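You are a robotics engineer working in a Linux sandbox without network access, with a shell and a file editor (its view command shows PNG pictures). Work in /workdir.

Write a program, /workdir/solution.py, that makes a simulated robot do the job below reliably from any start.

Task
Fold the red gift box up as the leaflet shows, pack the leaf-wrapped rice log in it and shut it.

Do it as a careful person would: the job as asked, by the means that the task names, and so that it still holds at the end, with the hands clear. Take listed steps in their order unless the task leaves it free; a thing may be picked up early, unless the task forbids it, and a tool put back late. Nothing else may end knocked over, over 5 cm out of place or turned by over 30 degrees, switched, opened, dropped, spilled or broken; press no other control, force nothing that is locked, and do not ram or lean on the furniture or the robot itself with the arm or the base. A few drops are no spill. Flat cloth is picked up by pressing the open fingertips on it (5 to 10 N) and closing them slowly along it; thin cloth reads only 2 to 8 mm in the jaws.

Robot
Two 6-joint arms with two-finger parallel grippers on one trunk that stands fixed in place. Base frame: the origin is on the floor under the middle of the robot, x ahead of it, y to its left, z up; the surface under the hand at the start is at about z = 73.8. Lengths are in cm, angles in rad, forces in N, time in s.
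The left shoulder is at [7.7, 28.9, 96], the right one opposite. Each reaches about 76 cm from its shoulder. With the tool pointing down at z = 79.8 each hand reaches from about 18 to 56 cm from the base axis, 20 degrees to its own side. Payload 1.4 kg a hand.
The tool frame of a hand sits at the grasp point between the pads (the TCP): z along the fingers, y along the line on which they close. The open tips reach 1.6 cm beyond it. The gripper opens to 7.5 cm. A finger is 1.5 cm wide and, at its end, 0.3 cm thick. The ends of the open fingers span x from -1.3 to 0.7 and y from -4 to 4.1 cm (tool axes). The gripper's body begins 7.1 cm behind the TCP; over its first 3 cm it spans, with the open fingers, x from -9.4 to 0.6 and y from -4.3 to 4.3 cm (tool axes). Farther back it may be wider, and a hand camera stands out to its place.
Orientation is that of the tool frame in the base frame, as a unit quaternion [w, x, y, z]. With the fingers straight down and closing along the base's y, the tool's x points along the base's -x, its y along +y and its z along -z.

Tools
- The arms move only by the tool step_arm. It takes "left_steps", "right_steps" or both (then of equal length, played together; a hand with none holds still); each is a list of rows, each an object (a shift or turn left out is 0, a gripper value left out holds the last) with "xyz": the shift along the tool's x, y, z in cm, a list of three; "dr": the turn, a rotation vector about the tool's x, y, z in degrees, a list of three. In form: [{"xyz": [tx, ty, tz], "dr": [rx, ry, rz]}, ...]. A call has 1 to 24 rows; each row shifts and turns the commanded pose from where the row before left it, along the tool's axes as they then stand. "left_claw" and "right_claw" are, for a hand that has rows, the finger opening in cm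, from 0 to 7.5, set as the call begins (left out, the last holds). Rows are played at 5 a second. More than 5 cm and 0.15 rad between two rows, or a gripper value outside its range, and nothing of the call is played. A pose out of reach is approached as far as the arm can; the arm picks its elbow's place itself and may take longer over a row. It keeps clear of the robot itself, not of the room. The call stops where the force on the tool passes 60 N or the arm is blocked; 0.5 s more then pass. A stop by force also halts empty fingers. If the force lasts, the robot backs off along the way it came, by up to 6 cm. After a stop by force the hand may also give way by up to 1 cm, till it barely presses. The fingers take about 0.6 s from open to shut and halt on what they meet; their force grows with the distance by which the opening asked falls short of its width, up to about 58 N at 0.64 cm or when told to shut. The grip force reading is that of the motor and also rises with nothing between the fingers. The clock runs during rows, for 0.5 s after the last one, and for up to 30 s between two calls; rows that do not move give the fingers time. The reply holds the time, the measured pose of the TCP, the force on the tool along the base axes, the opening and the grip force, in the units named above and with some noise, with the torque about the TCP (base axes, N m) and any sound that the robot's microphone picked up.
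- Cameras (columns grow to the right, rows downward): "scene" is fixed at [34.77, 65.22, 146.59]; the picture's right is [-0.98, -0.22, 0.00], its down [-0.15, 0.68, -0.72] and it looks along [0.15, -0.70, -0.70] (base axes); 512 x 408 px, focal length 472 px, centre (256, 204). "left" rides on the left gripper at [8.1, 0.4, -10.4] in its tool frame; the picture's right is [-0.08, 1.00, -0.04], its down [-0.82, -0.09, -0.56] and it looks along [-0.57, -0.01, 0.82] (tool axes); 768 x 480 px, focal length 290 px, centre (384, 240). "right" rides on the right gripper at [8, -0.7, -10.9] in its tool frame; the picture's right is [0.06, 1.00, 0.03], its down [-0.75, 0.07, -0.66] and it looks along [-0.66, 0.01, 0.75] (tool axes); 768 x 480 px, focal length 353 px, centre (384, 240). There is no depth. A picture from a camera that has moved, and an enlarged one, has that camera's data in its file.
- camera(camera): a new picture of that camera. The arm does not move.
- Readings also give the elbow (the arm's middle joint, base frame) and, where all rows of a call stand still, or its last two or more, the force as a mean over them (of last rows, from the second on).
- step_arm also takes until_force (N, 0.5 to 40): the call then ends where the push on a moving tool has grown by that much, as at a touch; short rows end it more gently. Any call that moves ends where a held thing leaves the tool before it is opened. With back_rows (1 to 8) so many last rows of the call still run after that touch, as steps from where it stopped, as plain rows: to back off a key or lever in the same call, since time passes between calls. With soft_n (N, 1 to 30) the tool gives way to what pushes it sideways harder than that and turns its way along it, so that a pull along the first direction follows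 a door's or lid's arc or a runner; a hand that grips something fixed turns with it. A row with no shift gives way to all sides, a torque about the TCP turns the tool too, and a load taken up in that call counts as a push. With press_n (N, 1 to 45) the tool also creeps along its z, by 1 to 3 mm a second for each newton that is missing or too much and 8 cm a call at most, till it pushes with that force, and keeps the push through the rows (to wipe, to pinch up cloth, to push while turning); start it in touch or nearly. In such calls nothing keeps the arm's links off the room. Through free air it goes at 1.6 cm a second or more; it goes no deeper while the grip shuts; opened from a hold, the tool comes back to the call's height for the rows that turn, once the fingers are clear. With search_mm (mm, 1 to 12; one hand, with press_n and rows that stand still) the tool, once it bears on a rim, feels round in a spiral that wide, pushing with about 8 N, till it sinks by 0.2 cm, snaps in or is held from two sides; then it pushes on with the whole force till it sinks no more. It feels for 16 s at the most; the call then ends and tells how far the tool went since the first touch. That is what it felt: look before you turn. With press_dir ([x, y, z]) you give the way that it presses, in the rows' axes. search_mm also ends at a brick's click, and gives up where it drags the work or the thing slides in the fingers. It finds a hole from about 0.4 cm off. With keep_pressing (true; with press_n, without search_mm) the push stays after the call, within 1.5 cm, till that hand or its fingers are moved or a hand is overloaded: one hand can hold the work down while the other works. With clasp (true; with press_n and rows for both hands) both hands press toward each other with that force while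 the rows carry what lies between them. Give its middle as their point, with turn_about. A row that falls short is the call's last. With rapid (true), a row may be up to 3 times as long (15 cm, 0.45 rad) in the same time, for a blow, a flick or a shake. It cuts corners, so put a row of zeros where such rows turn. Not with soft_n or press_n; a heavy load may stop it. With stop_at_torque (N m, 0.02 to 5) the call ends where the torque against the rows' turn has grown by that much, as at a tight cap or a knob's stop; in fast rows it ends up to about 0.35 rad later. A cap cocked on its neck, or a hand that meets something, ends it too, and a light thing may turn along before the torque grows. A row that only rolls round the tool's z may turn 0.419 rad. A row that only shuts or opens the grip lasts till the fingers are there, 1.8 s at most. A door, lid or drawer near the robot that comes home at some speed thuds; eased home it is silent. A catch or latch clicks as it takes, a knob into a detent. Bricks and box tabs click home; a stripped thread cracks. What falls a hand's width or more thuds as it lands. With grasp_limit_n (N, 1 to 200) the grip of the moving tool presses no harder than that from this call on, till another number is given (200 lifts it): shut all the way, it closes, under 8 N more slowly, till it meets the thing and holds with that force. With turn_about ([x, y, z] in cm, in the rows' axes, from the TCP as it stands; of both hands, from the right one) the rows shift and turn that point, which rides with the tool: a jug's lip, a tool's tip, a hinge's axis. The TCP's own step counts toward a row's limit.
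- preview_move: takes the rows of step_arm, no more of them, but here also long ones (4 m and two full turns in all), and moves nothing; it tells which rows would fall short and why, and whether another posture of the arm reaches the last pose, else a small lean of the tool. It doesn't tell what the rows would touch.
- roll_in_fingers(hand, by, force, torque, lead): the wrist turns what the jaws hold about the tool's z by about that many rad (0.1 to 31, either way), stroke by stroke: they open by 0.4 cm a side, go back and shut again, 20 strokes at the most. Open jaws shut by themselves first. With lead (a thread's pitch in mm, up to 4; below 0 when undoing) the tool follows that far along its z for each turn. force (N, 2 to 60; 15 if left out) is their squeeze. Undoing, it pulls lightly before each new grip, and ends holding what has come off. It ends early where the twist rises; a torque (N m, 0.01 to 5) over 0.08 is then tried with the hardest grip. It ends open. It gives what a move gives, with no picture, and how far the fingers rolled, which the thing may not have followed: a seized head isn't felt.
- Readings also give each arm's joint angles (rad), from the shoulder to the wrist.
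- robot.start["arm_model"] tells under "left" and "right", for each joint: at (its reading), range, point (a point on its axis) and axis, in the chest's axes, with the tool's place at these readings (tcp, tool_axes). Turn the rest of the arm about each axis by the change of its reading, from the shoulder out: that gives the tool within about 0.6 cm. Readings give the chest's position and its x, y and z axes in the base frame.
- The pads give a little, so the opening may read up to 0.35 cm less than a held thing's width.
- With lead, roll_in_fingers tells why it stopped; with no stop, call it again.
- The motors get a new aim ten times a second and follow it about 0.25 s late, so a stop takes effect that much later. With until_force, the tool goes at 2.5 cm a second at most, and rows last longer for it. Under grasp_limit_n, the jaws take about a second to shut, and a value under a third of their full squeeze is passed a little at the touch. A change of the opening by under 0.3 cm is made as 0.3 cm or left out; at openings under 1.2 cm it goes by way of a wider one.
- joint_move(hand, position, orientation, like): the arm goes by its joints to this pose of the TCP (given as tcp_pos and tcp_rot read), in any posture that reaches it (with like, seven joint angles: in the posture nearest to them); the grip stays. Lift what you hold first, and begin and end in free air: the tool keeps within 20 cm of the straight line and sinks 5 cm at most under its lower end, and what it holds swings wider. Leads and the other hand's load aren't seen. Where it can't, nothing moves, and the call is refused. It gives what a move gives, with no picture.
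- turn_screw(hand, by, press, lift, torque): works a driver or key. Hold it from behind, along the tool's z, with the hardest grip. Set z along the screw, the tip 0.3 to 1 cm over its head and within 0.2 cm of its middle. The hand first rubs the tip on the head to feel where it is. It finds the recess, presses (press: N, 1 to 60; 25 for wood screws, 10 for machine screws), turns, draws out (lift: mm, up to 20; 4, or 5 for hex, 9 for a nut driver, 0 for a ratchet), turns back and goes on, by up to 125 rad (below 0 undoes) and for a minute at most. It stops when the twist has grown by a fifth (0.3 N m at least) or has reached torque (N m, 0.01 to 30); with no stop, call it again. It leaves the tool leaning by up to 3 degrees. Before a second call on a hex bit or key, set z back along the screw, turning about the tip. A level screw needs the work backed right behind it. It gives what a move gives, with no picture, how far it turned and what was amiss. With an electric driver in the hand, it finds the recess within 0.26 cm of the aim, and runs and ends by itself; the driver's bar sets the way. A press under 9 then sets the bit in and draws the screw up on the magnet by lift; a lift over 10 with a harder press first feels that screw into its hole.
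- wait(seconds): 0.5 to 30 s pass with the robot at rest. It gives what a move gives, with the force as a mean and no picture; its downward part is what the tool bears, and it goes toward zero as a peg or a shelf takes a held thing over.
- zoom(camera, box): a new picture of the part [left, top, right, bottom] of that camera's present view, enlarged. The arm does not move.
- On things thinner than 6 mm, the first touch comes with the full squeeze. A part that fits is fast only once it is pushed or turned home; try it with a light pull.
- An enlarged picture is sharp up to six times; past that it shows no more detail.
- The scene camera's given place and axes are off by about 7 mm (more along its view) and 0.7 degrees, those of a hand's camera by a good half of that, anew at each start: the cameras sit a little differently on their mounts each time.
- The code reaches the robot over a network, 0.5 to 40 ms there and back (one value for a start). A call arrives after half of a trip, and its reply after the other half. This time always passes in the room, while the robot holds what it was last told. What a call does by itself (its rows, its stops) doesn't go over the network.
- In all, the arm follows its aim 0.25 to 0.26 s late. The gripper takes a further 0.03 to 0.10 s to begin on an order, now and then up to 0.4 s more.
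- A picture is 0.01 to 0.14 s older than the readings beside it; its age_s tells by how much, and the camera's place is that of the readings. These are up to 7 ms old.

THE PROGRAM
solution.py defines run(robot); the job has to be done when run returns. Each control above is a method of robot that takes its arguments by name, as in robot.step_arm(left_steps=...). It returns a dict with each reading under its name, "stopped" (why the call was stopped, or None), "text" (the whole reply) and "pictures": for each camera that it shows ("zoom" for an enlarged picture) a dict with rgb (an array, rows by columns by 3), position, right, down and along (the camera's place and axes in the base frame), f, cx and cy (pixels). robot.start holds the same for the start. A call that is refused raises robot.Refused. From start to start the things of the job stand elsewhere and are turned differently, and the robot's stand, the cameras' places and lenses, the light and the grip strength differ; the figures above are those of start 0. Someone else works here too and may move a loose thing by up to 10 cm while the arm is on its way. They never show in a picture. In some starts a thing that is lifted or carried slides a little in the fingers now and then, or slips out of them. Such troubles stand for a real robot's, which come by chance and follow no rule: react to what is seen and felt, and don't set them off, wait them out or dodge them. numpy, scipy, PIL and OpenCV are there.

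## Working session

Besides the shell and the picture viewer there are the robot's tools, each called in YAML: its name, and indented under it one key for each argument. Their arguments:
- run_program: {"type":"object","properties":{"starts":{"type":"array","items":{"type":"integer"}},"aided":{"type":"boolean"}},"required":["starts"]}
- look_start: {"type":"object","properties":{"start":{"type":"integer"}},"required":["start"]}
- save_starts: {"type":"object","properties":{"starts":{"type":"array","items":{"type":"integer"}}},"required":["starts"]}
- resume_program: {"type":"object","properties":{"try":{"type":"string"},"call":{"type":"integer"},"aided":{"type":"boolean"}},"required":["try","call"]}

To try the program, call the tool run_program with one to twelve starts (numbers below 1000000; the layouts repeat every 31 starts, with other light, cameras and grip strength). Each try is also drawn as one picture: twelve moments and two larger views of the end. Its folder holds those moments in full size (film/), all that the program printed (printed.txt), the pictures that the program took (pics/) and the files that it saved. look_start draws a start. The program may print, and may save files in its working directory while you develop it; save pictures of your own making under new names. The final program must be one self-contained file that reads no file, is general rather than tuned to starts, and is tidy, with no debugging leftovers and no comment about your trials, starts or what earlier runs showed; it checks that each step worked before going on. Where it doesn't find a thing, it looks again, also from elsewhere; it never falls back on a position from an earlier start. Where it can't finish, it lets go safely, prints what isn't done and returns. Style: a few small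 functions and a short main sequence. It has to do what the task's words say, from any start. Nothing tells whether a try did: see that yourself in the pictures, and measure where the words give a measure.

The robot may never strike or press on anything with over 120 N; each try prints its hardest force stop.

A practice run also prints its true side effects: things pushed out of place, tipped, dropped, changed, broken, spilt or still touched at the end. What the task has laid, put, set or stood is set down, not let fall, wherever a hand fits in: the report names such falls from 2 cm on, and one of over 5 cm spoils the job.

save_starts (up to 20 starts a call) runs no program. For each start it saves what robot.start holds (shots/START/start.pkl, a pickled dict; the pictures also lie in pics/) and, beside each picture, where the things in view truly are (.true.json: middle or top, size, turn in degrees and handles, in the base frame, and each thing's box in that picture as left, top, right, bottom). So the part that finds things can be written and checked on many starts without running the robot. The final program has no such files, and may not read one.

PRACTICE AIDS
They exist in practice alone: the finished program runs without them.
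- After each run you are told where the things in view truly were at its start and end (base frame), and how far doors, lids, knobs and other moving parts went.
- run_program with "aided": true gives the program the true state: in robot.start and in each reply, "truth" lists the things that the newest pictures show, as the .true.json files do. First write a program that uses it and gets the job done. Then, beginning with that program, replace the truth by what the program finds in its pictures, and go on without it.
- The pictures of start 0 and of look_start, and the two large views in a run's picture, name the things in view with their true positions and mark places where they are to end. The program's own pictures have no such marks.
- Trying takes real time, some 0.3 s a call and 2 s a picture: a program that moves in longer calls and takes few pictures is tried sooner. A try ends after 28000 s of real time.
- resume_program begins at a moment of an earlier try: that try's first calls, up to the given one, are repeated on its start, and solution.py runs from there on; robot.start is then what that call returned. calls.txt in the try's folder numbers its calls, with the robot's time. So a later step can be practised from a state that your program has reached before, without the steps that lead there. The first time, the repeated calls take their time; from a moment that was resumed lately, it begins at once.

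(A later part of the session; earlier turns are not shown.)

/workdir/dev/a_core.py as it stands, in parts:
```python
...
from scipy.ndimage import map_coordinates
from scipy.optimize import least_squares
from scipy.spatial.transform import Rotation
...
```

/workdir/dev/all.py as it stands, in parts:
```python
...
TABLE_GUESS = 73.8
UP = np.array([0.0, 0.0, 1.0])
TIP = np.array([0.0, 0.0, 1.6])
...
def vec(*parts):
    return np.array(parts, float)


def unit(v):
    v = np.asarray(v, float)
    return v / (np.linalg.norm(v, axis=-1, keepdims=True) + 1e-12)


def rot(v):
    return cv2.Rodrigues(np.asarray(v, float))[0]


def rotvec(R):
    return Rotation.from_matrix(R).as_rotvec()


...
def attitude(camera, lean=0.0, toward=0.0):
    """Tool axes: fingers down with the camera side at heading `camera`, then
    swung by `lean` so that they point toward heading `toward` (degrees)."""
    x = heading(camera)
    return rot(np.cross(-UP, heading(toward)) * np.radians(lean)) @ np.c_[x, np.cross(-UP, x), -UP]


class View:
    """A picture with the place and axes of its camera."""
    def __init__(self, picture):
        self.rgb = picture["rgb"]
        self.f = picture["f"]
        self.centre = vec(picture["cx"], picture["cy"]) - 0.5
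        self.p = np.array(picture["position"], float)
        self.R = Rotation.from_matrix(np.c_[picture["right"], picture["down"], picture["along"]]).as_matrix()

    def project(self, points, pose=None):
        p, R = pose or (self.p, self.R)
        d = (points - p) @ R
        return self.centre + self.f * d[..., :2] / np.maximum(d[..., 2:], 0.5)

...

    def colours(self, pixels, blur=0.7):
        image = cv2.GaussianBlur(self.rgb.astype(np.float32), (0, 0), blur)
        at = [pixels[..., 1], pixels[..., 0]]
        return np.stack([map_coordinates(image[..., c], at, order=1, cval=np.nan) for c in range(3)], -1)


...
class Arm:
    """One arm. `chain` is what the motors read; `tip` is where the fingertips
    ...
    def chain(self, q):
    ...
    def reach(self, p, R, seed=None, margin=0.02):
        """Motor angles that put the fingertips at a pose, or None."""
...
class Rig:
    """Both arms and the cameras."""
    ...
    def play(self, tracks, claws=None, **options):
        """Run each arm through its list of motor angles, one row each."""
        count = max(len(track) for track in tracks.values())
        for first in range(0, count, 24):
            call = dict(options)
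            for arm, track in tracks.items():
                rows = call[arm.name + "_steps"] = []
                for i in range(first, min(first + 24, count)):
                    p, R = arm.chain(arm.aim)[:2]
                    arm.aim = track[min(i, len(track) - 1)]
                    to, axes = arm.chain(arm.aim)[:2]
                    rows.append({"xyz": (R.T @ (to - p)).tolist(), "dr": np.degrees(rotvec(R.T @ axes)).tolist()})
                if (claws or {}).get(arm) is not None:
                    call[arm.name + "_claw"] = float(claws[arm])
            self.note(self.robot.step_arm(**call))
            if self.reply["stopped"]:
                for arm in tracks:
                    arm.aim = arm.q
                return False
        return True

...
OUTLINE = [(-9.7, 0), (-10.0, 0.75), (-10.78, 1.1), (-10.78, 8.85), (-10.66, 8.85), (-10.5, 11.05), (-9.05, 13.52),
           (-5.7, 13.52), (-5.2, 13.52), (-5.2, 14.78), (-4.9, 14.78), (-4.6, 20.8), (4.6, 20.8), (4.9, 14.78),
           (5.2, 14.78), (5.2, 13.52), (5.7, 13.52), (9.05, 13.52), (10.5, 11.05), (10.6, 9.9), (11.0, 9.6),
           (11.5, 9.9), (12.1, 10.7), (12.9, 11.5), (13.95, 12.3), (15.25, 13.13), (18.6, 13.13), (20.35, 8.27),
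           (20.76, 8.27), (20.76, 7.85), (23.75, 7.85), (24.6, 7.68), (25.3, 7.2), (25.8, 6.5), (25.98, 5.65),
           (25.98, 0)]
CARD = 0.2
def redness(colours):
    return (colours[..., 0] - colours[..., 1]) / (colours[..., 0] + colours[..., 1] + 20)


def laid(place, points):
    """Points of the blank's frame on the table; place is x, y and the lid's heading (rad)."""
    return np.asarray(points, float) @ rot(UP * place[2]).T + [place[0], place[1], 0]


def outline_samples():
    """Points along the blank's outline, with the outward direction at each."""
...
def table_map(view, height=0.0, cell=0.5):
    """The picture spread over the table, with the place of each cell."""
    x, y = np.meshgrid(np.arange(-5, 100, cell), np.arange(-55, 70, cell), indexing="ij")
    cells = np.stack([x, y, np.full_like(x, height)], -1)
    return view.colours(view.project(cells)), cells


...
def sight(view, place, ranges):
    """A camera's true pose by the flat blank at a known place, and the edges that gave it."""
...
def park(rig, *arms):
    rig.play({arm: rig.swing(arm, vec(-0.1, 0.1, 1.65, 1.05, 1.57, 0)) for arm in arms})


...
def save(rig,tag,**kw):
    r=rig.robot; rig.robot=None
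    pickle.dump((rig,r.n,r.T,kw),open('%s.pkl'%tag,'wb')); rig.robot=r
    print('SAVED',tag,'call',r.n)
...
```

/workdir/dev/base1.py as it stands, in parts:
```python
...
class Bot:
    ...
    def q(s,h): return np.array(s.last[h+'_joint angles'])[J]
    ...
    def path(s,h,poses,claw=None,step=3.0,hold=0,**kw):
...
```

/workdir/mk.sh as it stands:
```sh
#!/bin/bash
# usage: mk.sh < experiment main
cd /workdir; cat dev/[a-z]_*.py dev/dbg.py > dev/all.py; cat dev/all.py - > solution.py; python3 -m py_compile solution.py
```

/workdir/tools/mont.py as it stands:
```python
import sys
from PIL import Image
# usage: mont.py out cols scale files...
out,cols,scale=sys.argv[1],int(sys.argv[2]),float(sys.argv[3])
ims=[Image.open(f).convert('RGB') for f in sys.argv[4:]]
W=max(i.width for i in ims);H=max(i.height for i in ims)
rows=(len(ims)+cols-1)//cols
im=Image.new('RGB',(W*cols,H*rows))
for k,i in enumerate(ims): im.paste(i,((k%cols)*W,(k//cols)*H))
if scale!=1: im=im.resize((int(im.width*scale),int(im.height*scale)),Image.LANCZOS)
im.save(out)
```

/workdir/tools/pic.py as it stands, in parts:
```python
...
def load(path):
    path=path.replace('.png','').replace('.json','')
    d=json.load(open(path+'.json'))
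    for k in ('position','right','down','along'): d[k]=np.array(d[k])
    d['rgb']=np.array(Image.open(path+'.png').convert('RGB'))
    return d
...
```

View /tmp/m.png

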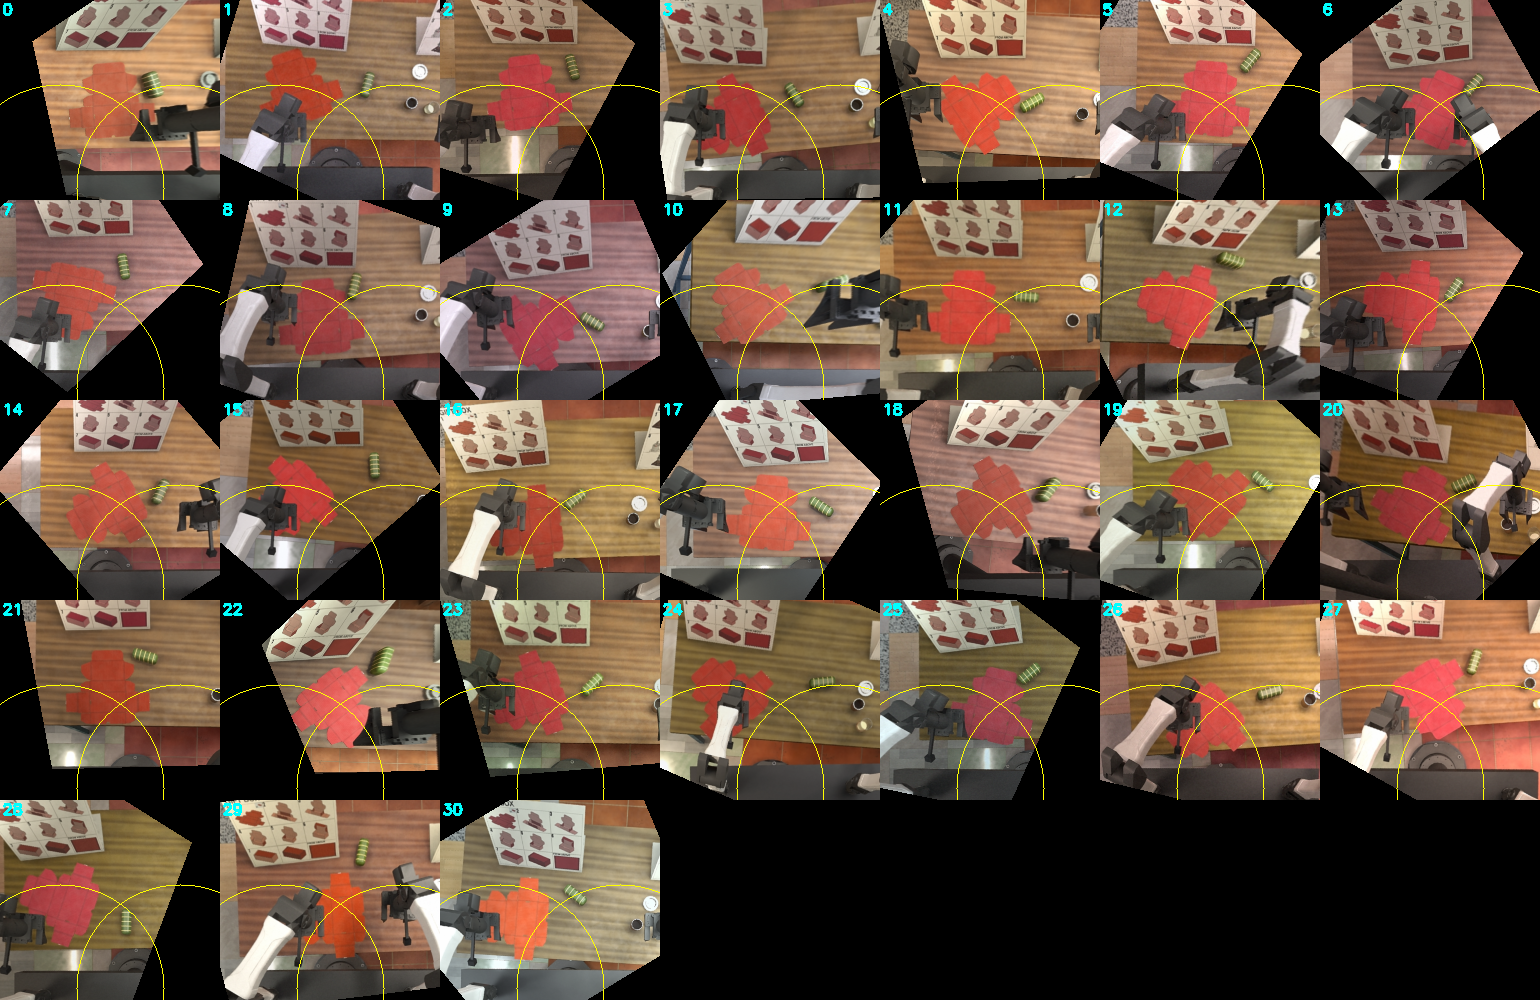

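```bash
cd /workdir
python3 - <<'E'
import json,glob,collections
import numpy as np
O=collections.defaultdict(list)
for n in range(31):
    T={}
    for f in glob.glob(f'shots/{n}/pics/*.true.json'):
        for t in json.load(open(f))['things']: T[t['name']]=t
    for k,t in T.items():
        if 'gift box' not in k and 'log' not in k: O[k].append((n,t['centre'][:2],t.get('size')))
for k,v in O.items():
    print(k,v[0][2],[(n,round(c[0]),round(c[1])) for n,c,s in v])
E
grep -h -B1 -A1 "robot's body" runs/014_start0/printed.txt | cut -c1-600 | head -8; python3 -c "
import pickle
s=pickle.load(open('shots/0/start.pkl','rb'))
print(s['arm_model']['left']); print(s.keys())"
```

```text
filter chamber [5.8, 5.8, 5.5] [(0, 44, -41), (1, 47, -36), (2, 54, -43), (3, 47, -35), (4, 42, -38), (5, 46, -51), (7, 53, -37), (8, 41, -38), (9, 35, -42), (10, 48, -50), (11, 40, -35), (12, 45, -32), (13, 45, -33), (14, 41, -48), (15, 48, -40), (16, 42, -33), (17, 34, -48), (18, 44, -43), (19, 42, -51), (20, 36, -34), (21, 50, -47), (22, 47, -36), (23, 46, -48), (24, 45, -36), (25, 45, -48), (27, 57, -42), (28, 40, -32), (29, 46, -46), (30, 38, -38)]
glass with sweet milk [5.7, 5.7, 7.9] [(1, 44, -46), (2, 45, -51), (3, 39, -44), (4, 29, -51), (5, 42, -58), (7, 45, -50), (8, 38, -47), (9, 30, -57), (10, 38, -48), (11, 34, -53), (12, 32, -40), (13, 46, -48), (14, 36, -57), (15, 39, -52), (16, 40, -46), (17, 37, -56), (18, 37, -54), (19, 39, -61), (20, 30, -48), (21, 46, -55), (22, 35, -44), (23, 41, -62), (24, 35, -39), (25, 46, -59), (26, 42, -53), (27, 48, -47), (28, 42, -48), (30, 34, -49)]
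coffee serving tray [19.2, 13.4, 2.1] [(1, 50, -65), (2, 57, -67), (4, 44, -65), (10, 51, -75), (12, 48, -62), (15, 42, -72), (16, 52, -58), (17, 48, -71), (18, 47, -71), (21, 54, -70), (22, 42, -66), (28, 48, -66)]
filter plate [7.6, 7.6, 1.9] [(2, 62, -48), (4, 50, -48), (10, 59, -56), (12, 58, -43), (13, 63, -44), (15, 51, -51), (16, 50, -37), (17, 53, -49), (18, 54, -45), (20, 47, -47), (21, 68, -59), (22, 53, -44), (28, 60, -43), (30, 50, -46)]
filter press [4.5, 4.5, 3.6] [(21, 45, -90)]
   !! call 119 None ["right hand out of reach, approached as far as the arm can: row 8 (row 8: the arm would meet the robot's body; short by 2.0 cm and 0.0 rad)"]
   !! call 120 None ["right hand out of reach, approached as far as the arm can: row 1 (row 1: the arm would meet the robot's body; short by 0.7 cm and 0.0 rad)"]

{'at': [0.56426, 0.31398, 0.0, 1.56521, 1.25175, 1.56416, 0.56182], 'range': [[-2.58309, 3.01942], [-1.53589, 2.05949], [0.0, 0.0], [0.03491, 3.05433], [-1.53589, 1.53589], [0.03491, 3.10669], [-2.05949, 2.05949]], 'point': [[6.0, 30.0, -4.09], [7.69, 28.93, 0.0], [7.69, 28.93, 0.0], [14.58, 24.57, 25.11], [35.85, 11.11, 23.39], [39.25, 8.96, 16.03], [35.93, 11.03, 12.46]], 'axis': [[0.0, 0.0, -1.0], [0.5348, 0.845, 0.0], [0.0, 0.0, 0.0], [0.5348, 0.845, 0.0], [0.5348, 0.845, 0.0], [0.845, -0.5347, 0.0106], [-0.0054, 0.0114, 0.9999]], 'slides': [False, False, False, False, False, False, False], 'tcp': [31.6, 10.89, -0.66], 'tool_axes': [[-1.0, 0.0024, -0.0054], [0.0025, 0.9999, -0.0113], [0.0054, -0.0114, -0.9999]]}
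dict_keys(['stopped', 'text', 'time', 'left_tcp_pos', 'left_tcp_rot', 'left_contact_force', 'left_moment', 'left_grip_width', 'left_grip_force', 'left_joint angles', 'left_elbow', 'right_tcp_pos', 'right_tcp_rot', 'right_contact_force', 'right_moment', 'right_grip_width', 'right_grip_force', 'right_joint angles', 'right_elbow', 'chest position', 'chest axes', 'pictures', 'arm_model'])
```

```bash
cd /workdir && ls runs/014_start0 runs/014_start0/film | head -40; python3 tools/mont.py /tmp/m.png 3 0.9 shots/10/pics/*scene.png shots/12/pics/*scene.png shots/22/pics/*scene.png
```

```text
runs/014_start0:
calls.txt
film
film.png
pics
printed.txt
solution.py

runs/014_start0/film:
00_201s.png
01_235s.png
02_247s.png
03_263s.png
04_278s.png
05_308s.png
06_308s.png
07_325s.png
08_343s.png
09_361s.png
10_381s.png
11_381s.png
```

View /tmp/m.png

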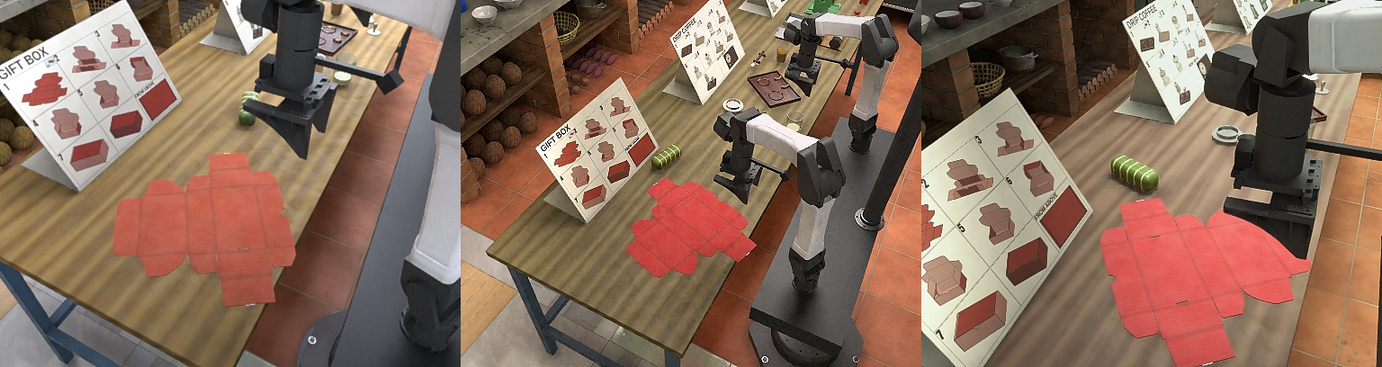

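```bash
cd /workdir && ./mk.sh <<'E'
def probe(rig,arm,poses):
    p,R=arm.chain(arm.aim)[:2]; rows=[]
    for to,ax in poses:
        to=to-ax@TIP+TABLE_GUESS*UP
        rows.append({"xyz": (R.T @ (to - p)).tolist(), "dr": np.degrees(rotvec(R.T @ ax)).tolist()}); p,R=to,ax
    r=rig.robot.preview_move(**{arm.name+'_steps':rows})
    import re
    t=r['text']; m=re.search(r"row (\d+): ([^;]*)",t)
    return (poses[int(m.group(1))-1][0],m.group(2)[:34]) if m else t[:100]
def run(robot):
    rig=Rig(robot); park(rig,rig.right); L=rig.left
    for z in (0,4,8,12,14,16,18,20):
        R=attitude(90)
        print('vert z',z,probe(rig,L,[(vec(35,5,z),R)]+[(vec(x,5,z),R) for x in np.arange(31,8,-1.)]))
    for lean in (15,30,45,60):
      for cam in (90,270):
        R=attitude(cam,lean,0)
        print('lean',lean,cam,probe(rig,L,[(vec(45,5,20),attitude(180)),(vec(48,5,0),R)]+[(vec(x,5,0),R) for x in np.arange(44,22,-1.)]))
E
```

```text
(no output)
```

run_program:
  starts: [0]

```text
start 0: the program ran to its end; ended at 2 s after 17 calls; force stops 0; side effects: none; picture: runs/016_start0/film.png
truly, at the start (base frame, cm): red gift box middle [42.1, 5.6, 73.9], turned -86.0 degrees; leaf-wrapped rice log middle [56.2, -11.8, 76.0], turned -72.0 degrees; red gift box inside top [42.5, 5.6, 74.0], turned -86.0 degrees; red gift box left front ear middle [33.7, 16.1, 73.9], turned to -0.0 degrees (shut 90.0, open 0.0); red gift box front wall middle [34.2, 5.1, 73.9], turned to -0.0 degrees (shut 90.0, open 0.0); red gift box right inner wall middle [43.2, -12.4, 73.9], turned to -0.0 degrees (shut 90.0, open 0.0); red gift box right wall top middle [43.1, -9.4, 73.9], turned to -0.0 degrees (shut 90.0, open 0.0); red gift box left outer wall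 middle [41.4, 17.5, 73.9], turned to -0.0 degrees (shut 90.0, open 0.0); red gift box right front ear middle [35.1, -5.9, 73.9], turned to -0.0 degrees (shut 90.0, open 0.0); red gift box left wall top middle [41.2, 20.6, 73.9], turned to -0.0 degrees (shut 90.0, open 0.0); red gift box right outer wall middle [42.9, -6.3, 73.9], turned to -0.0 degrees (shut 90.0, open 0.0); red gift box left inner wall middle [41.0, 23.6, 73.9], turned to -0.0 degrees (shut 90.0, open 0.0); red gift box left back ear middle [49.2, 17.1, 73.9], turned to -0.0 degrees (shut 90.0, open 0.0); red gift box back wall middle [50.1, 6.1, 73.9], turned to -0.0 degrees (shut 90.0, open 0.0); red gift box right back ear middle [50.6, -5.0, 73.9], turned to -0.0 degrees (shut 90.0, open 0.0); filter chamber middle [44.2, -40.7, 76.5], turned -90.0 degrees
truly, at the end (base frame, cm): red gift box middle [42.1, 5.6, 73.9], turned -86.0 degrees; leaf-wrapped rice log middle [56.2, -11.8, 76.0], turned -72.0 degrees; red gift box inside top [42.5, 5.6, 74.0], turned -86.0 degrees; red gift box left front ear middle [33.7, 16.1, 73.9], turned to -0.0 degrees (shut 90.0, open 0.0); red gift box front wall middle [34.2, 5.1, 73.9], turned to -0.0 degrees (shut 90.0, open 0.0); red gift box left outer wall middle [41.4, 17.5, 73.9], turned to -0.0 degrees (shut 90.0, open 0.0); red gift box left wall top middle [41.2, 20.6, 73.9], turned to -0.0 degrees (shut 90.0, open 0.0); filter chamber middle [44.2, -40.7, 76.5], turned -90.0 degrees; red gift box left inner wall middle [41.0, 23.6, 73.9], turned to -0.0 degrees (shut 90.0, open 0.0); red gift box right front ear middle [35.1, -5.9, 73.9], turned to -0.0 degrees (shut 90.0, open 0.0); red gift box left back ear middle [49.2, 17.1, 73.9], turned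 to -0.0 degrees (shut 90.0, open 0.0); red gift box back wall middle [50.1, 6.1, 73.9], turned to -0.0 degrees (shut 90.0, open 0.0); red gift box right outer wall middle [42.9, -6.3, 73.9], turned to -0.0 degrees (shut 90.0, open 0.0); glass with sweet milk middle [31.6, -50.5, 78.0], turned -86.0 degrees; red gift box right wall top middle [43.1, -9.4, 73.9], turned to -0.0 degrees (shut 90.0, open 0.0); filter plate middle [58.7, -40.3, 74.8], turned -34.0 degrees
truly, parts that move: red gift box left front ear turns from 90 (shut) to 0 (open) degrees: -0 at the start, -0 to -0 on the way, -0 at the end; red gift box front wall turns from 90 (shut) to 0 (open) degrees: -0 at the start, -0 to -0 on the way, -0 at the end; red gift box right inner wall turns from 90 (shut) to 0 (open) degrees: -0 at the start, -0 to -0 on the way, -0 at the end; red gift box right wall top turns from 90 (shut) to 0 (open) degrees: -0 at the start, -0 to -0 on the way, -0 at the end; red gift box left outer wall turns from 90 (shut) to 0 (open) degrees: -0 at the start, -0 to -0 on the way, -0 at the end; red gift box right front ear turns from 90 (shut) to 0 (open) degrees: -0 at the start, -0 to -0 on the way, -0 at the end; red gift box left wall top turns from 90 (shut) to 0 (open) degrees: -0 at the start, -0 to -0 on the way, -0 at the end; red gift box right outer wall turns from 90 (shut) to 0 (open) degrees: -0 at the start, -0 to -0 on the way, -0 at the end
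vert z 0 (array([22.,  5.,  0.]), "the arm would meet the robot's bod")
vert z 4 (array([22.,  5.,  4.]), "the arm would meet the robot's bod")
vert z 8 (array([21.,  5.,  8.]), "the arm would meet the robot's bod")
vert z 12 (array([20.,  5., 12.]), "the arm would meet the robot's bod")
vert z 14 every row is in reach
vert z 16 every row is in reach
vert z 18 every row is in reach
vert z 20 every row is in reach
lean 15 90 (array([45.,  5., 20.]), 'joint 4 at its end (1 is at the sh')
lean 15 270 (array([45.,  5., 20.]), 'joint 4 at its end (1 is at the sh')
lean 30 90 (array([45.,  5., 20.]), 'joint 4 at its end (1 is at the sh')
lean 30 270 (array([45.,  5., 20.]), 'joint 4 at its end (1 is at the sh')
lean 45 90 (array([45.,  5., 20.]), 'joint 4 at its end (1 is at the sh')
lean 45 270 (array([45.,  5., 20.]), 'joint 4 at its end (1 is at the sh')
lean 60 90 (array([45.,  5., 20.]), 'joint 4 at its end (1 is at the sh')
lean 60 270 (array([45.,  5., 20.]), 'joint 4 at its end (1 is at the sh')
```

```bash
cd /workdir
rm -f dev/base0.py dev/base1.py dev/flat.py
python3 - <<'E'
s=open('dev/a_core.py').read()
s=s.replace('''            if self.reply["stopped"]:
                for arm in tracks:''','''            if self.reply["stopped"] or "out of reach" in self.reply["text"]:
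                for arm in tracks:''')
s=s.replace('''        self.rgb = picture["rgb"]
''','''        self.rgb = picture["rgb"]
        self.smooth = cv2.GaussianBlur(self.rgb.astype(np.float32), (0, 0), 0.7)
''')
s=s.replace('''    def colours(self, pixels, blur=0.7):
        image = cv2.GaussianBlur(self.rgb.astype(np.float32), (0, 0), blur)
        at = [pixels[..., 1], pixels[..., 0]]
        return np.stack([map_coordinates(image[..., c], at, order=1, cval=np.nan) for c in range(3)], -1)''','''    def colours(self, pixels):
        at = [pixels[..., 1], pixels[..., 0]]
        return np.stack([map_coordinates(self.smooth[..., c], at, order=1, cval=np.nan) for c in range(3)], -1)''')
open('dev/a_core.py','w').write(s)
E
cat > dev/c_box.py <<'E'

# ------------------------------------------------------- the box as it folds

def mirrored(half):
    return half + [(u, -v) for u, v in half[::-1]]


def lay_out_panels():
    """Each panel's parent, a point of its crease, the way it extends from there, and its corners."""
    panels = {
        "base": (None, (0, 0), (1, 0), mirrored([(-5.09, 9.075), (5.09, 9.075)])),
        "front": ("base", (-5.09, 0), (-1, 0), mirrored(OUTLINE[1:4] + [(-5.09, 8.85)])),
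        "back": ("base", (5.09, 0), (1, 0), mirrored([(5.09, 8.85), (10.8, 8.85)])),
        "lid": ("back", (10.8, 0), (1, 0), mirrored([(10.8, 8.27), (20.76, 8.27)])),
        "tuck": ("lid", (20.76, 0), (1, 0), mirrored(OUTLINE[29:35]))}
    ear = [(5.33, 8.85), (5.33, 13.3), (5.7, 13.52), (9.05, 13.52), (10.5, 11.05), (10.66, 8.85)]
    for side, sign in (("left", 1), ("right", -1)):
        for name, parent, crease, corners in (
                ("front ear", "front", 8.85, [(-u, v) for u, v in ear[::-1]]),
                ("back ear", "back", 8.85, ear),
                ("outer", "base", 9.075, [(-5.2, 9.075), (-5.2, 14.78), (5.2, 14.78), (5.2, 9.075)]),
                ("top", side + " outer", 14.78, [(-4.9, 14.78), (-4.9, 15.27), (4.9, 15.27), (4.9, 14.78)]),
                ("inner", side + " top", 15.27, [(-4.88, 15.27), (-4.6, 20.8), (4.6, 20.8), (4.88, 15.27)]),
                ("wing", "lid", 8.27, [(11.03, 8.27), (11.14, 9.05)] + OUTLINE[21:28])):
            panels[f"{side} {name}"] = parent, (0, sign * crease), (0, sign), [(u, sign * v) for u, v in corners[::sign]]
    return {name: (parent, vec(*point, 0), vec(*way, 0), np.c_[corners, np.zeros(len(corners))])
            for name, (parent, point, way, corners) in panels.items()}


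PANELS = lay_out_panels()
NAMES = list(PANELS)


def lay_out_edges():
    """Points along all cuts and creases: place, outward direction, panel, and the crease it lies on (or -1)."""
    rows = []
    for index, (name, (_, _, _, corners)) in enumerate(PANELS.items()):
        for a, b in zip(corners, np.roll(corners, -1, 0)):
            creases = [i for i, (other, (parent, point, way, _)) in enumerate(PANELS.items())
                       if parent and name in (other, parent) and abs((a - point) @ way) + abs((b - point) @ way) < 0.02]
            count = int(np.linalg.norm(b - a) / 0.6)
            if index not in creases:
                rows += [(a + (b - a) * (i + 0.5) / count, np.cross(UP, unit(b - a)), index, max(creases, default=-1))
                         for i in range(count)]
    return [np.array(column) for column in zip(*rows)]


EDGE_POINTS, EDGE_OUTWARD, EDGE_PANEL, EDGE_CREASE = lay_out_edges()


class Box:
    """Where the box stands (x, y, heading of its lid side in rad) and how far each crease is bent (degrees)."""

    def __init__(self, place, angles=None):
        self.place, self.angles = np.array(place, float), dict(angles or dict.fromkeys(PANELS, 0.0))

    @property
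    def heading(self):
        return np.degrees(self.place[2])

    def at(self, u, v, z=0.0):
        return laid(self.place, (u, v, z))

    def changed(self, shift=0.0, bends=()):
        box = Box(self.place + shift, self.angles)
        for name, bend in bends:
            box.angles[name] += bend
        return box

    def frames(self):
        """Axes and origin that carry each panel from the flat blank to where it is now."""
        axes, origins = [rot(UP * self.place[2])], [self.at(0, 0, CARD / 2)]
        for name in NAMES[1:]:
            parent, point, way, _ = PANELS[name]
            R, origin = axes[NAMES.index(parent)], origins[NAMES.index(parent)]
            axes.append(R @ rot(vec(way[1], -way[0], 0) * np.radians(self.angles[name])))
            origins.append(origin + (R - axes[-1]) @ point)
        return np.array(axes), np.array(origins)

    def edges(self):
        axes, origins = self.frames()
        return np.einsum("nij,nj->ni", axes[EDGE_PANEL], EDGE_POINTS) + origins[EDGE_PANEL]

    def hidden(self, points, eye):
        """Which of the points lie behind a panel."""
        hidden = np.zeros(len(points), bool)
        for (_, _, _, corners), R, origin in zip(PANELS.values(), *self.frames()):
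            a, b = (points - origin) @ R, (eye - origin) @ R
            hit = (a + (b - a) * (a[:, 2:] / (a[:, 2:] - b[2] + 1e-9)))[:, None] - corners
            sides = np.roll(corners, -1, 0) - corners
            within = (sides[:, 0] * hit[..., 1] < sides[:, 1] * hit[..., 0])[:, np.linalg.norm(sides, axis=1) > 1.6]
            hidden |= (a[:, 2] * np.sign(b[2]) < -0.05) & within.all(1) & (np.linalg.norm(hit, axis=2).min(1) < 11)
        return hidden

    def outline(self, view):
        """The edges that a camera sees: their indices, pixels, and outward normals in the picture."""
        axes, points = self.frames()[0][EDGE_PANEL], self.edges()
        outward, face = np.einsum("nij,nj->ni", axes, EDGE_OUTWARD), axes[:, :, 2]
        pixels = view.project(points)
        along, out, thick = (view.project(points + step) - pixels
                             for step in (0.6 * np.cross(face, outward), 0.1 * outward, 0.4 * CARD * face))
        normals = unit(along)[:, ::-1] * [-1, 1]
        normals *= np.sign((normals * out).sum(1))[:, None]
        pixels += normals * (abs((normals * thick).sum(1)) * (EDGE_CREASE < 0))[:, None]
        bent = np.array([abs(self.angles[name]) > 25 for name in NAMES] + [True])[EDGE_CREASE]
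        inside = ((pixels > 4) & (pixels < np.array(view.rgb.shape[1::-1]) - 4)).all(1)
        seen = np.flatnonzero(bent & inside & (np.linalg.norm(along, axis=1) > 1.5) & ~self.hidden(points, view.p))
        return seen, pixels[seen], normals[seen]


def contrast(view, pixels, normals, span):
    """How strongly red card ends at each offset across the given edges."""
    steps = np.arange(-span - 2.5, span + 2.6, 0.5)
    colours = view.colours(pixels[:, None] + normals[:, None] * steps[:, None])
    tone = np.log(colours + 25)
    change = np.linalg.norm(tone[:, 3:-7] - tone[:, 7:-3], axis=2) + 1.5 * (redness(colours[:, 3:-7]) - redness(colours[:, 7:-3]))
    return steps[5:-5], np.nan_to_num(change) * (redness(colours[:, :-10]) > 0.24) * (redness(colours[:, 10:]) > 0.04)


def match(box, views, span=1.5):
    """How well the pictures bear out each edge point, summed over the pictures; 0 is no evidence."""
    total = np.zeros(len(EDGE_POINTS))
    for view in views:
        seen, pixels, normals = box.outline(view)
        total[seen] += np.minimum(contrast(view, pixels, normals, span)[1].max(1) / 0.15, 1) - 0.4
    return total


def fit_box(box, views, names, ranges):
    """The box moved, and the named creases bent, onto the edges in the pictures."""
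    spread = np.r_[2, 2, 0.1, [10] * len(names), ([0.04] * 3 + [0.002] * 3) * len(views)]
    x, poses = np.zeros(len(spread)), [(view.p, view.R) for view in views]

    def state(x):
        slips = x[3 + len(names):].reshape(-1, 6)
        return box.changed(x[:3], zip(names, x[3:])), [(p + s[:3], rot(s[3:]) @ R) for (p, R), s in zip(poses, slips)]

    for span in ranges:
        found, now = [], state(x)[0]
        for view in views:
            seen, pixels, normals = now.outline(view)
            steps, change = contrast(view, pixels, normals, span)
            keep = change.max(1) > 0.07
            offsets = steps[(np.sqrt(np.maximum(change, 0)) * (1 - 0.3 * abs(steps) / span)).argmax(1)]
            found.append((seen[keep], (view.project(now.edges()[seen]) + normals * offsets[:, None])[keep], normals[keep]))

        def misses(x):
            moved, eyes = state(x)
            points = moved.edges()
            gaps = np.concatenate([((view.project(points[seen], eye) - pixels) * normals).sum(1)
                                   for view, eye, (seen, pixels, normals) in zip(views, eyes, found)])
            return np.r_[np.sign(gaps) * np.sqrt(np.log1p((gaps / max(0.8, span / 5)) ** 2)), x / spread]

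        x = least_squares(misses, x, x_scale=spread, max_nfev=8).x
        for view, eye in zip(views, state(x)[1]):
            view.p, view.R = eye
    return state(x)[0]
E
cat > /tmp/t.py <<'E'
import sys; sys.path.insert(0,'/workdir/dev')
from all import *
st=pickle.load(open('/workdir/shots/0/start.pkl','rb'))
L,R=Arm(st,'left'),Arm(st,'right')
for z in(12,15,18):
  for x,y in((26,20),(30,18),(28,24)):
    for lean in (0,10,20):
        print(z,x,y,lean,L.reach(vec(x,y,z),attitude(135,lean,-45)))
for y in (31,27,23,19,15,10,5):
    for x in (40,46):
      print(x,y,[ (None if q is None else q.round(1)) for q in [L.reach(vec(x,y,4),attitude(180+d,85,-90+d)) for d in (0,15)]])
E
./mk.sh </dev/null; python3 /tmp/t.py
```

```text
12 26 20 0 [ 0.52  0.06  2.18  0.88  1.57 -0.27]
12 26 20 10 [ 0.48 -0.11  2.34  0.73  1.52 -0.3 ]
12 26 20 20 [ 0.43 -0.28  2.49  0.59  1.45 -0.33]
12 30 18 0 [ 0.51  0.22  2.    0.91  1.57 -0.28]
12 30 18 10 [ 0.48  0.06  2.17  0.73  1.52 -0.3 ]
12 30 18 20 [ 0.44 -0.09  2.34  0.55  1.45 -0.33]
12 28 24 0 [ 0.35  0.07  2.18  0.88  1.57 -0.44]
12 28 24 10 [ 0.29 -0.09  2.32  0.74  1.49 -0.49]
12 28 24 20 [ 0.22 -0.24  2.46  0.61  1.38 -0.54]
15 26 20 0 [ 0.52  0.02  2.1   1.01  1.57 -0.27]
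15 26 20 10 [ 0.48 -0.15  2.25  0.87  1.52 -0.3 ]
15 26 20 20 [ 0.43 -0.33  2.39  0.73  1.45 -0.33]
15 30 18 0 [ 0.51  0.18  1.92  1.03  1.57 -0.28]
15 30 18 10 [ 0.48  0.02  2.09  0.86  1.52 -0.3 ]
15 30 18 20 [ 0.44 -0.14  2.25  0.68  1.45 -0.33]
15 28 24 0 [ 0.35  0.02  2.1   1.01  1.57 -0.44]
15 28 24 10 [ 0.29 -0.14  2.23  0.88  1.49 -0.49]
15 28 24 20 [ 0.22 -0.29  2.37  0.75  1.38 -0.54]
18 26 20 0 [ 0.52 -0.01  2.01  1.13  1.57 -0.27]
18 26 20 10 [ 0.48 -0.18  2.15  0.99  1.52 -0.3 ]
18 26 20 20 [ 0.43 -0.35  2.29  0.86  1.45 -0.33]
18 30 18 0 [ 0.51  0.15  1.83  1.14  1.57 -0.28]
18 30 18 10 [ 0.48 -0.01  1.99  0.98  1.52 -0.3 ]
18 30 18 20 [ 0.44 -0.17  2.15  0.81  1.45 -0.33]
18 28 24 0 [ 0.35 -0.01  2.    1.13  1.57 -0.44]
18 28 24 10 [ 0.29 -0.16  2.13  1.    1.49 -0.49]
18 28 24 20 [ 0.22 -0.32  2.26  0.88  1.38 -0.54]
40 31 [None, None]
46 31 [None, None]
40 27 [None, None]
46 27 [None, None]
40 23 [None, array([-0.3,  1.2,  1.6,  1. ,  0.1, -0.7])]
46 23 [None, array([-0.3,  1.2,  1.5,  0.8,  0.1, -0.3])]
40 19 [None, array([-0.2,  1. ,  2.1, -0.3,  0.1,  0.4])]
46 19 [None, array([-0.2,  1.1,  1.9, -0.5,  0.1,  0.7])]
40 15 [array([-0.1,  1.3,  1.4,  1.2,  0.1, -0.8]), array([-0.1,  1.1,  2.2, -1.2,  0.2,  1.1])]
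46 15 [array([-0.1,  1.4,  0.9,  1.4,  0.1, -0.7]), array([-0.1,  1.1,  2. , -1.1,  0.2,  1.1])]
40 10 [array([ 0. ,  1. ,  1.9, -0.3,  0.1,  0.5]), None]
46 10 [array([ 0. ,  1.2,  1.6, -0.1,  0.1,  0.4]), array([ 0. ,  1.2,  2. , -1.3,  0.3,  1.3])]
40 5 [array([ 0.2,  1.1,  2. , -1.1,  0.2,  1.1]), None]
46 5 [array([ 0.2,  1.2,  1.7, -0.8,  0.2,  1.1]), array([ 0.2,  1.2,  1.9, -1.4,  0.4,  1.4])]
```

```bash
cd /workdir && cat > tools/data.py <<'E'
import sys; sys.path.insert(0,'/workdir/dev')
from all import *
import json,glob
from PIL import Image
def start(n):
    st=pickle.load(open(f'/workdir/shots/{n}/start.pkl','rb')); T={}
    for f in glob.glob(f'/workdir/shots/{n}/pics/*.true.json'):
        for t in json.load(open(f))['things']: T[t['name']]=t
    V={}
    for k in st['pictures']:
        V[k]=View(st['pictures'][k]); V[k].p=V[k].p-UP*(T['red gift box']['centre'][2]-0.1)
    return st,T,V
ALL=sorted(int(d.split('/')[-1]) for d in glob.glob('/workdir/shots/*') if d.split('/')[-1].isdigit())
def sheet(tiles,cols,out='/tmp/m.png'):
    H=max(t.shape[0] for t in tiles);W=max(t.shape[1] for t in tiles)
    im=np.zeros((H*((len(tiles)+cols-1)//cols),W*cols,3),np.uint8)
    for k,t in enumerate(tiles): im[k//cols*H:k//cols*H+t.shape[0],k%cols*W:k%cols*W+t.shape[1]]=t
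    Image.fromarray(im).save(out)
E
cat > /tmp/t.py <<'E'
import sys; sys.path.insert(0,'/workdir/tools')
from data import *
tiles=[]
for n in ALL:
    st,T,V=start(n); l=T['leaf-wrapped rice log']
    x,y=np.meshgrid(l['centre'][0]+np.arange(10,-10,-0.25),l['centre'][1]+np.arange(10,-10,-0.25),indexing='ij')
    row=[]
    for k in('scene','right'):
        v=V[k]; c=np.nan_to_num(v.colours(v.project(np.stack([x,y,0*x+2.2],-1))))
        g=np.clip(128-redness(c)*600,0,255)
        row+=[c.astype(np.uint8),np.dstack([g]*3).astype(np.uint8)]
    tiles.append(np.hstack(row))
sheet(tiles,4)
E
python3 /tmp/t.py
```

```text
(no output)
```

View /tmp/m.png

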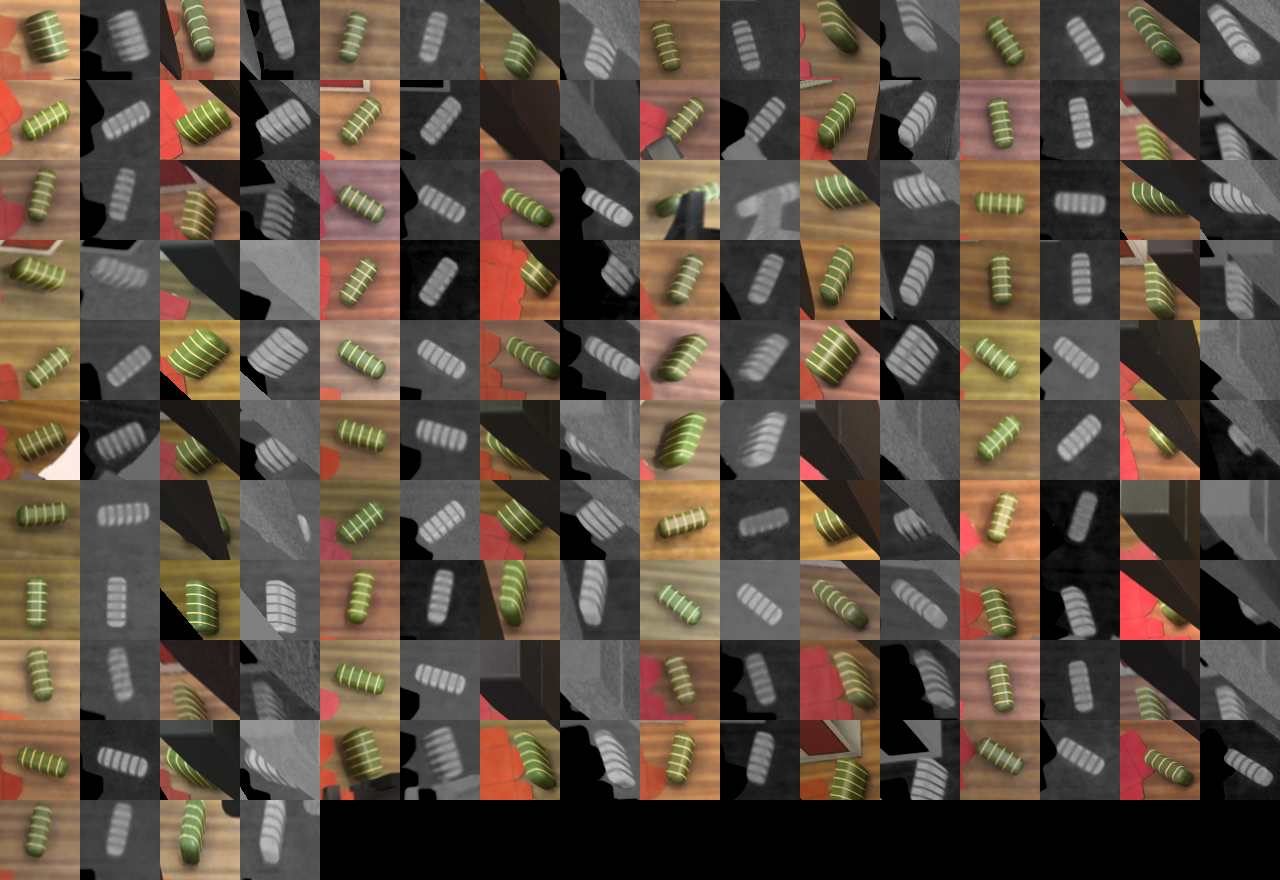

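```bash
cd /workdir && cat > dev/d_things.py <<'E'

# ------------------------------------------------------ the log and the table

LOG_RADIUS, LOG_CORE = 2.25, 4.0


def yellowness(colours):
    return (colours[..., 1] - colours[..., 2]) / (colours[..., 1] + colours[..., 2] + 20)


def find_log(view):
    """The log's place (x, y, heading of its axis in rad) and the share of it that shows, or None."""
    colours, cells = table_map(view, LOG_RADIUS)
    red, yellow = redness(colours), yellowness(colours)
    near = (abs(cells[..., 0] - 52) < 33) & (abs(cells[..., 1]) < 42)
    coloured = near & (red + yellow > 0.14)
    if coloured.sum() < 200:
        return None
    green = near & (red < min(np.percentile(red[coloured], 35) - 0.06, 0.07)) & (yellow > 0.13)
    green = cv2.morphologyEx(green.astype(np.uint8), cv2.MORPH_CLOSE, np.ones((3, 3), np.uint8))
    count, labels = cv2.connectedComponents(cv2.morphologyEx(green, cv2.MORPH_OPEN, np.ones((3, 3), np.uint8)))
    blobs = [labels == i for i in range(1, count) if 40 < (labels == i).sum() < 700]
    if not blobs:
        return None
    blob = max(blobs, key=lambda b: np.nansum(yellow[b] - 2 * red[b]))
    middle = cells[blob].mean(0)
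    around = np.linalg.norm(cells - middle, axis=-1) < 12
    rays, evidence = unit(cells[around] - view.p), np.where(blob, 1.0, -1.0 * coloured)[around]

    def cover(place):
        core = laid(place, [(u, 0, LOG_RADIUS) for u in np.linspace(-LOG_CORE, LOG_CORE, 9)]) - view.p
        gap = np.sqrt(abs((core ** 2).sum(1) - (rays @ core.T) ** 2).min(1))
        return np.clip(LOG_RADIUS + 0.5 - gap, 0, 1)

    first = max((vec(*middle[:2], turn) for turn in np.arange(0, np.pi, 0.15)), key=lambda p: cover(p) @ evidence)
    place = minimize(lambda p: -cover(p) @ evidence, first, method="Nelder-Mead",
                     options={"initial_simplex": first + np.eye(4, 3) * [1, 1, 0.15], "xatol": 0.01}).x
    return place, cover(place) @ (evidence > 0) / cover(place).sum()


def free_table(view, box):
    """Which cells of the table's map show bare table top."""
    colours, cells = table_map(view, cell=1.0)
    hue = np.stack([redness(colours), yellowness(colours)], -1)
    points, outward = outline_samples()
    rim = view.colours(view.project(laid(box.place, points + 1.5 * outward)))
    rim = np.stack([redness(rim), yellowness(rim)], -1)
    wood = np.median(rim[rim.sum(1) > 0.12], axis=0)
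    return (abs(hue - wood) < [0.04, 0.075]).all(-1), cells
E
sed -i 's/from scipy.optimize import least_squares/from scipy.optimize import least_squares, minimize/' dev/a_core.py; ./mk.sh </dev/null
cat > /tmp/t.py <<'E'
import sys; sys.path.insert(0,'/workdir/tools')
from data import *
tiles=[]
for n in ALL:
    st,T,V=start(n); l=T['leaf-wrapped rice log']; b=T['red gift box']
    place=vec(*b['centre'][:2],np.radians(b['yaw']+90)); v=V['scene']
    (v.p,v.R),_=sight(v,place,(10,6,4,3))
    r=find_log(v)
    print(n,r and ((r[0][:2]-l['centre'][:2]).round(1),round((np.degrees(r[0][2])-l['yaw'])%180-90),round(r[1],2)),end=' | ')
    f,cells=free_table(v,Box(place)); c=np.nan_to_num(table_map(v,cell=1.0)[0]).astype(np.uint8)
    c[f]=c[f]//2+np.uint8([0,0,120]); c[5::10,5::10]=255; c[47,58]=(0,255,0)
    if n<31: tiles.append(cv2.putText(cv2.resize(c[::-1,::-1][5:95,10:115],None,fx=2,fy=2,interpolation=0),str(n),(2,14),0,0.5,(0,255,255),2))
sheet(tiles,7)
E
python3 /tmp/t.py 2>&1 | sed 's/array//g;s/np.float64//g'
```

```text
0 (([ 0.2, -0.4]), 0, (0.95)) | 1 (([-0.4,  0.3]), 0, (0.34)) | 2 (([-0.1, -0.1]), 1, (0.93)) | 3 (([-0.1, -0.2]), -2, (0.98)) | 4 (([ 0.1, -0.1]), 0, (0.97)) | 5 (([0.2, 0. ]), 0, (0.95)) | 6 (([ 0.1, -0. ]), 0, (0.91)) | 7 (([0.1, 0.1]), -1, (0.96)) | 8 (([ 0.3, -0.2]), 1, (0.92)) | 9 (([-0.9,  0.6]), -14, (0.53)) | 10 (([-0.4,  0.4]), -3, (0.26)) | 11 (([-0.1, -0.2]), -1, (0.97)) | 12 (([ 0.6, -0.6]), 2, (0.74)) | 13 (([0.1, 0.2]), -1, (0.94)) | 14 (([-0.1,  0.3]), 3, (0.51)) | 15 (([0.3, 0.1]), -2, (0.97)) | 16 (([ 0.3, -0.1]), 1, (0.94)) | 17 (([ 0.2, -0. ]), -2, (0.96)) | 18 (([ 0.1, -0.4]), 0, (0.95)) | 19 (([0.3, 0.1]), 0, (0.92)) | 20 (([0.4, 0.2]), 1, (0.92)) | 21 (([0.4, 0.1]), 1, (0.97)) | 22 (([-0.3, -0.8]), 1, (0.92)) | 23 (([ 0.2, -0.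 ]), 1, (0.99)) | 24 (([ 0.3, -0.2]), 0, (0.95)) | 25 (([ 0.1, -0.1]), -1, (0.96)) | 26 (([0.3, 0. ]), 1, (0.54)) | 27 (([ 0. , -0.3]), 0, (0.84)) | 28 (([0.2, 0.1]), 1, (0.96)) | 29 (([0. , 0.2]), -1, (0.96)) | 30 (([-0.1, -0.1]), -2, (0.91)) | 31 (([0.1, 0. ]), -1, (0.96)) | 38 (([ 0.3, -0. ]), 0, (0.9)) | 52 (([0.2, 0.1]), 0, (0.95)) | 62 (([0.2, 0.1]), 1, (0.91)) | 69 (([0.4, 0.2]), 0, (0.94)) | 83 (([0.2, 0.1]), 1, (0.96)) | 93 (([ 0.4, -0.7]), 4, (0.83)) | 1000 (([ 0.2, -0. ]), 0, (0.94)) | 5000 (([-0.3,  0.3]), -3, (0.44)) | 77777 (([0.3, 0.1]), 0, (0.93)) | 
```

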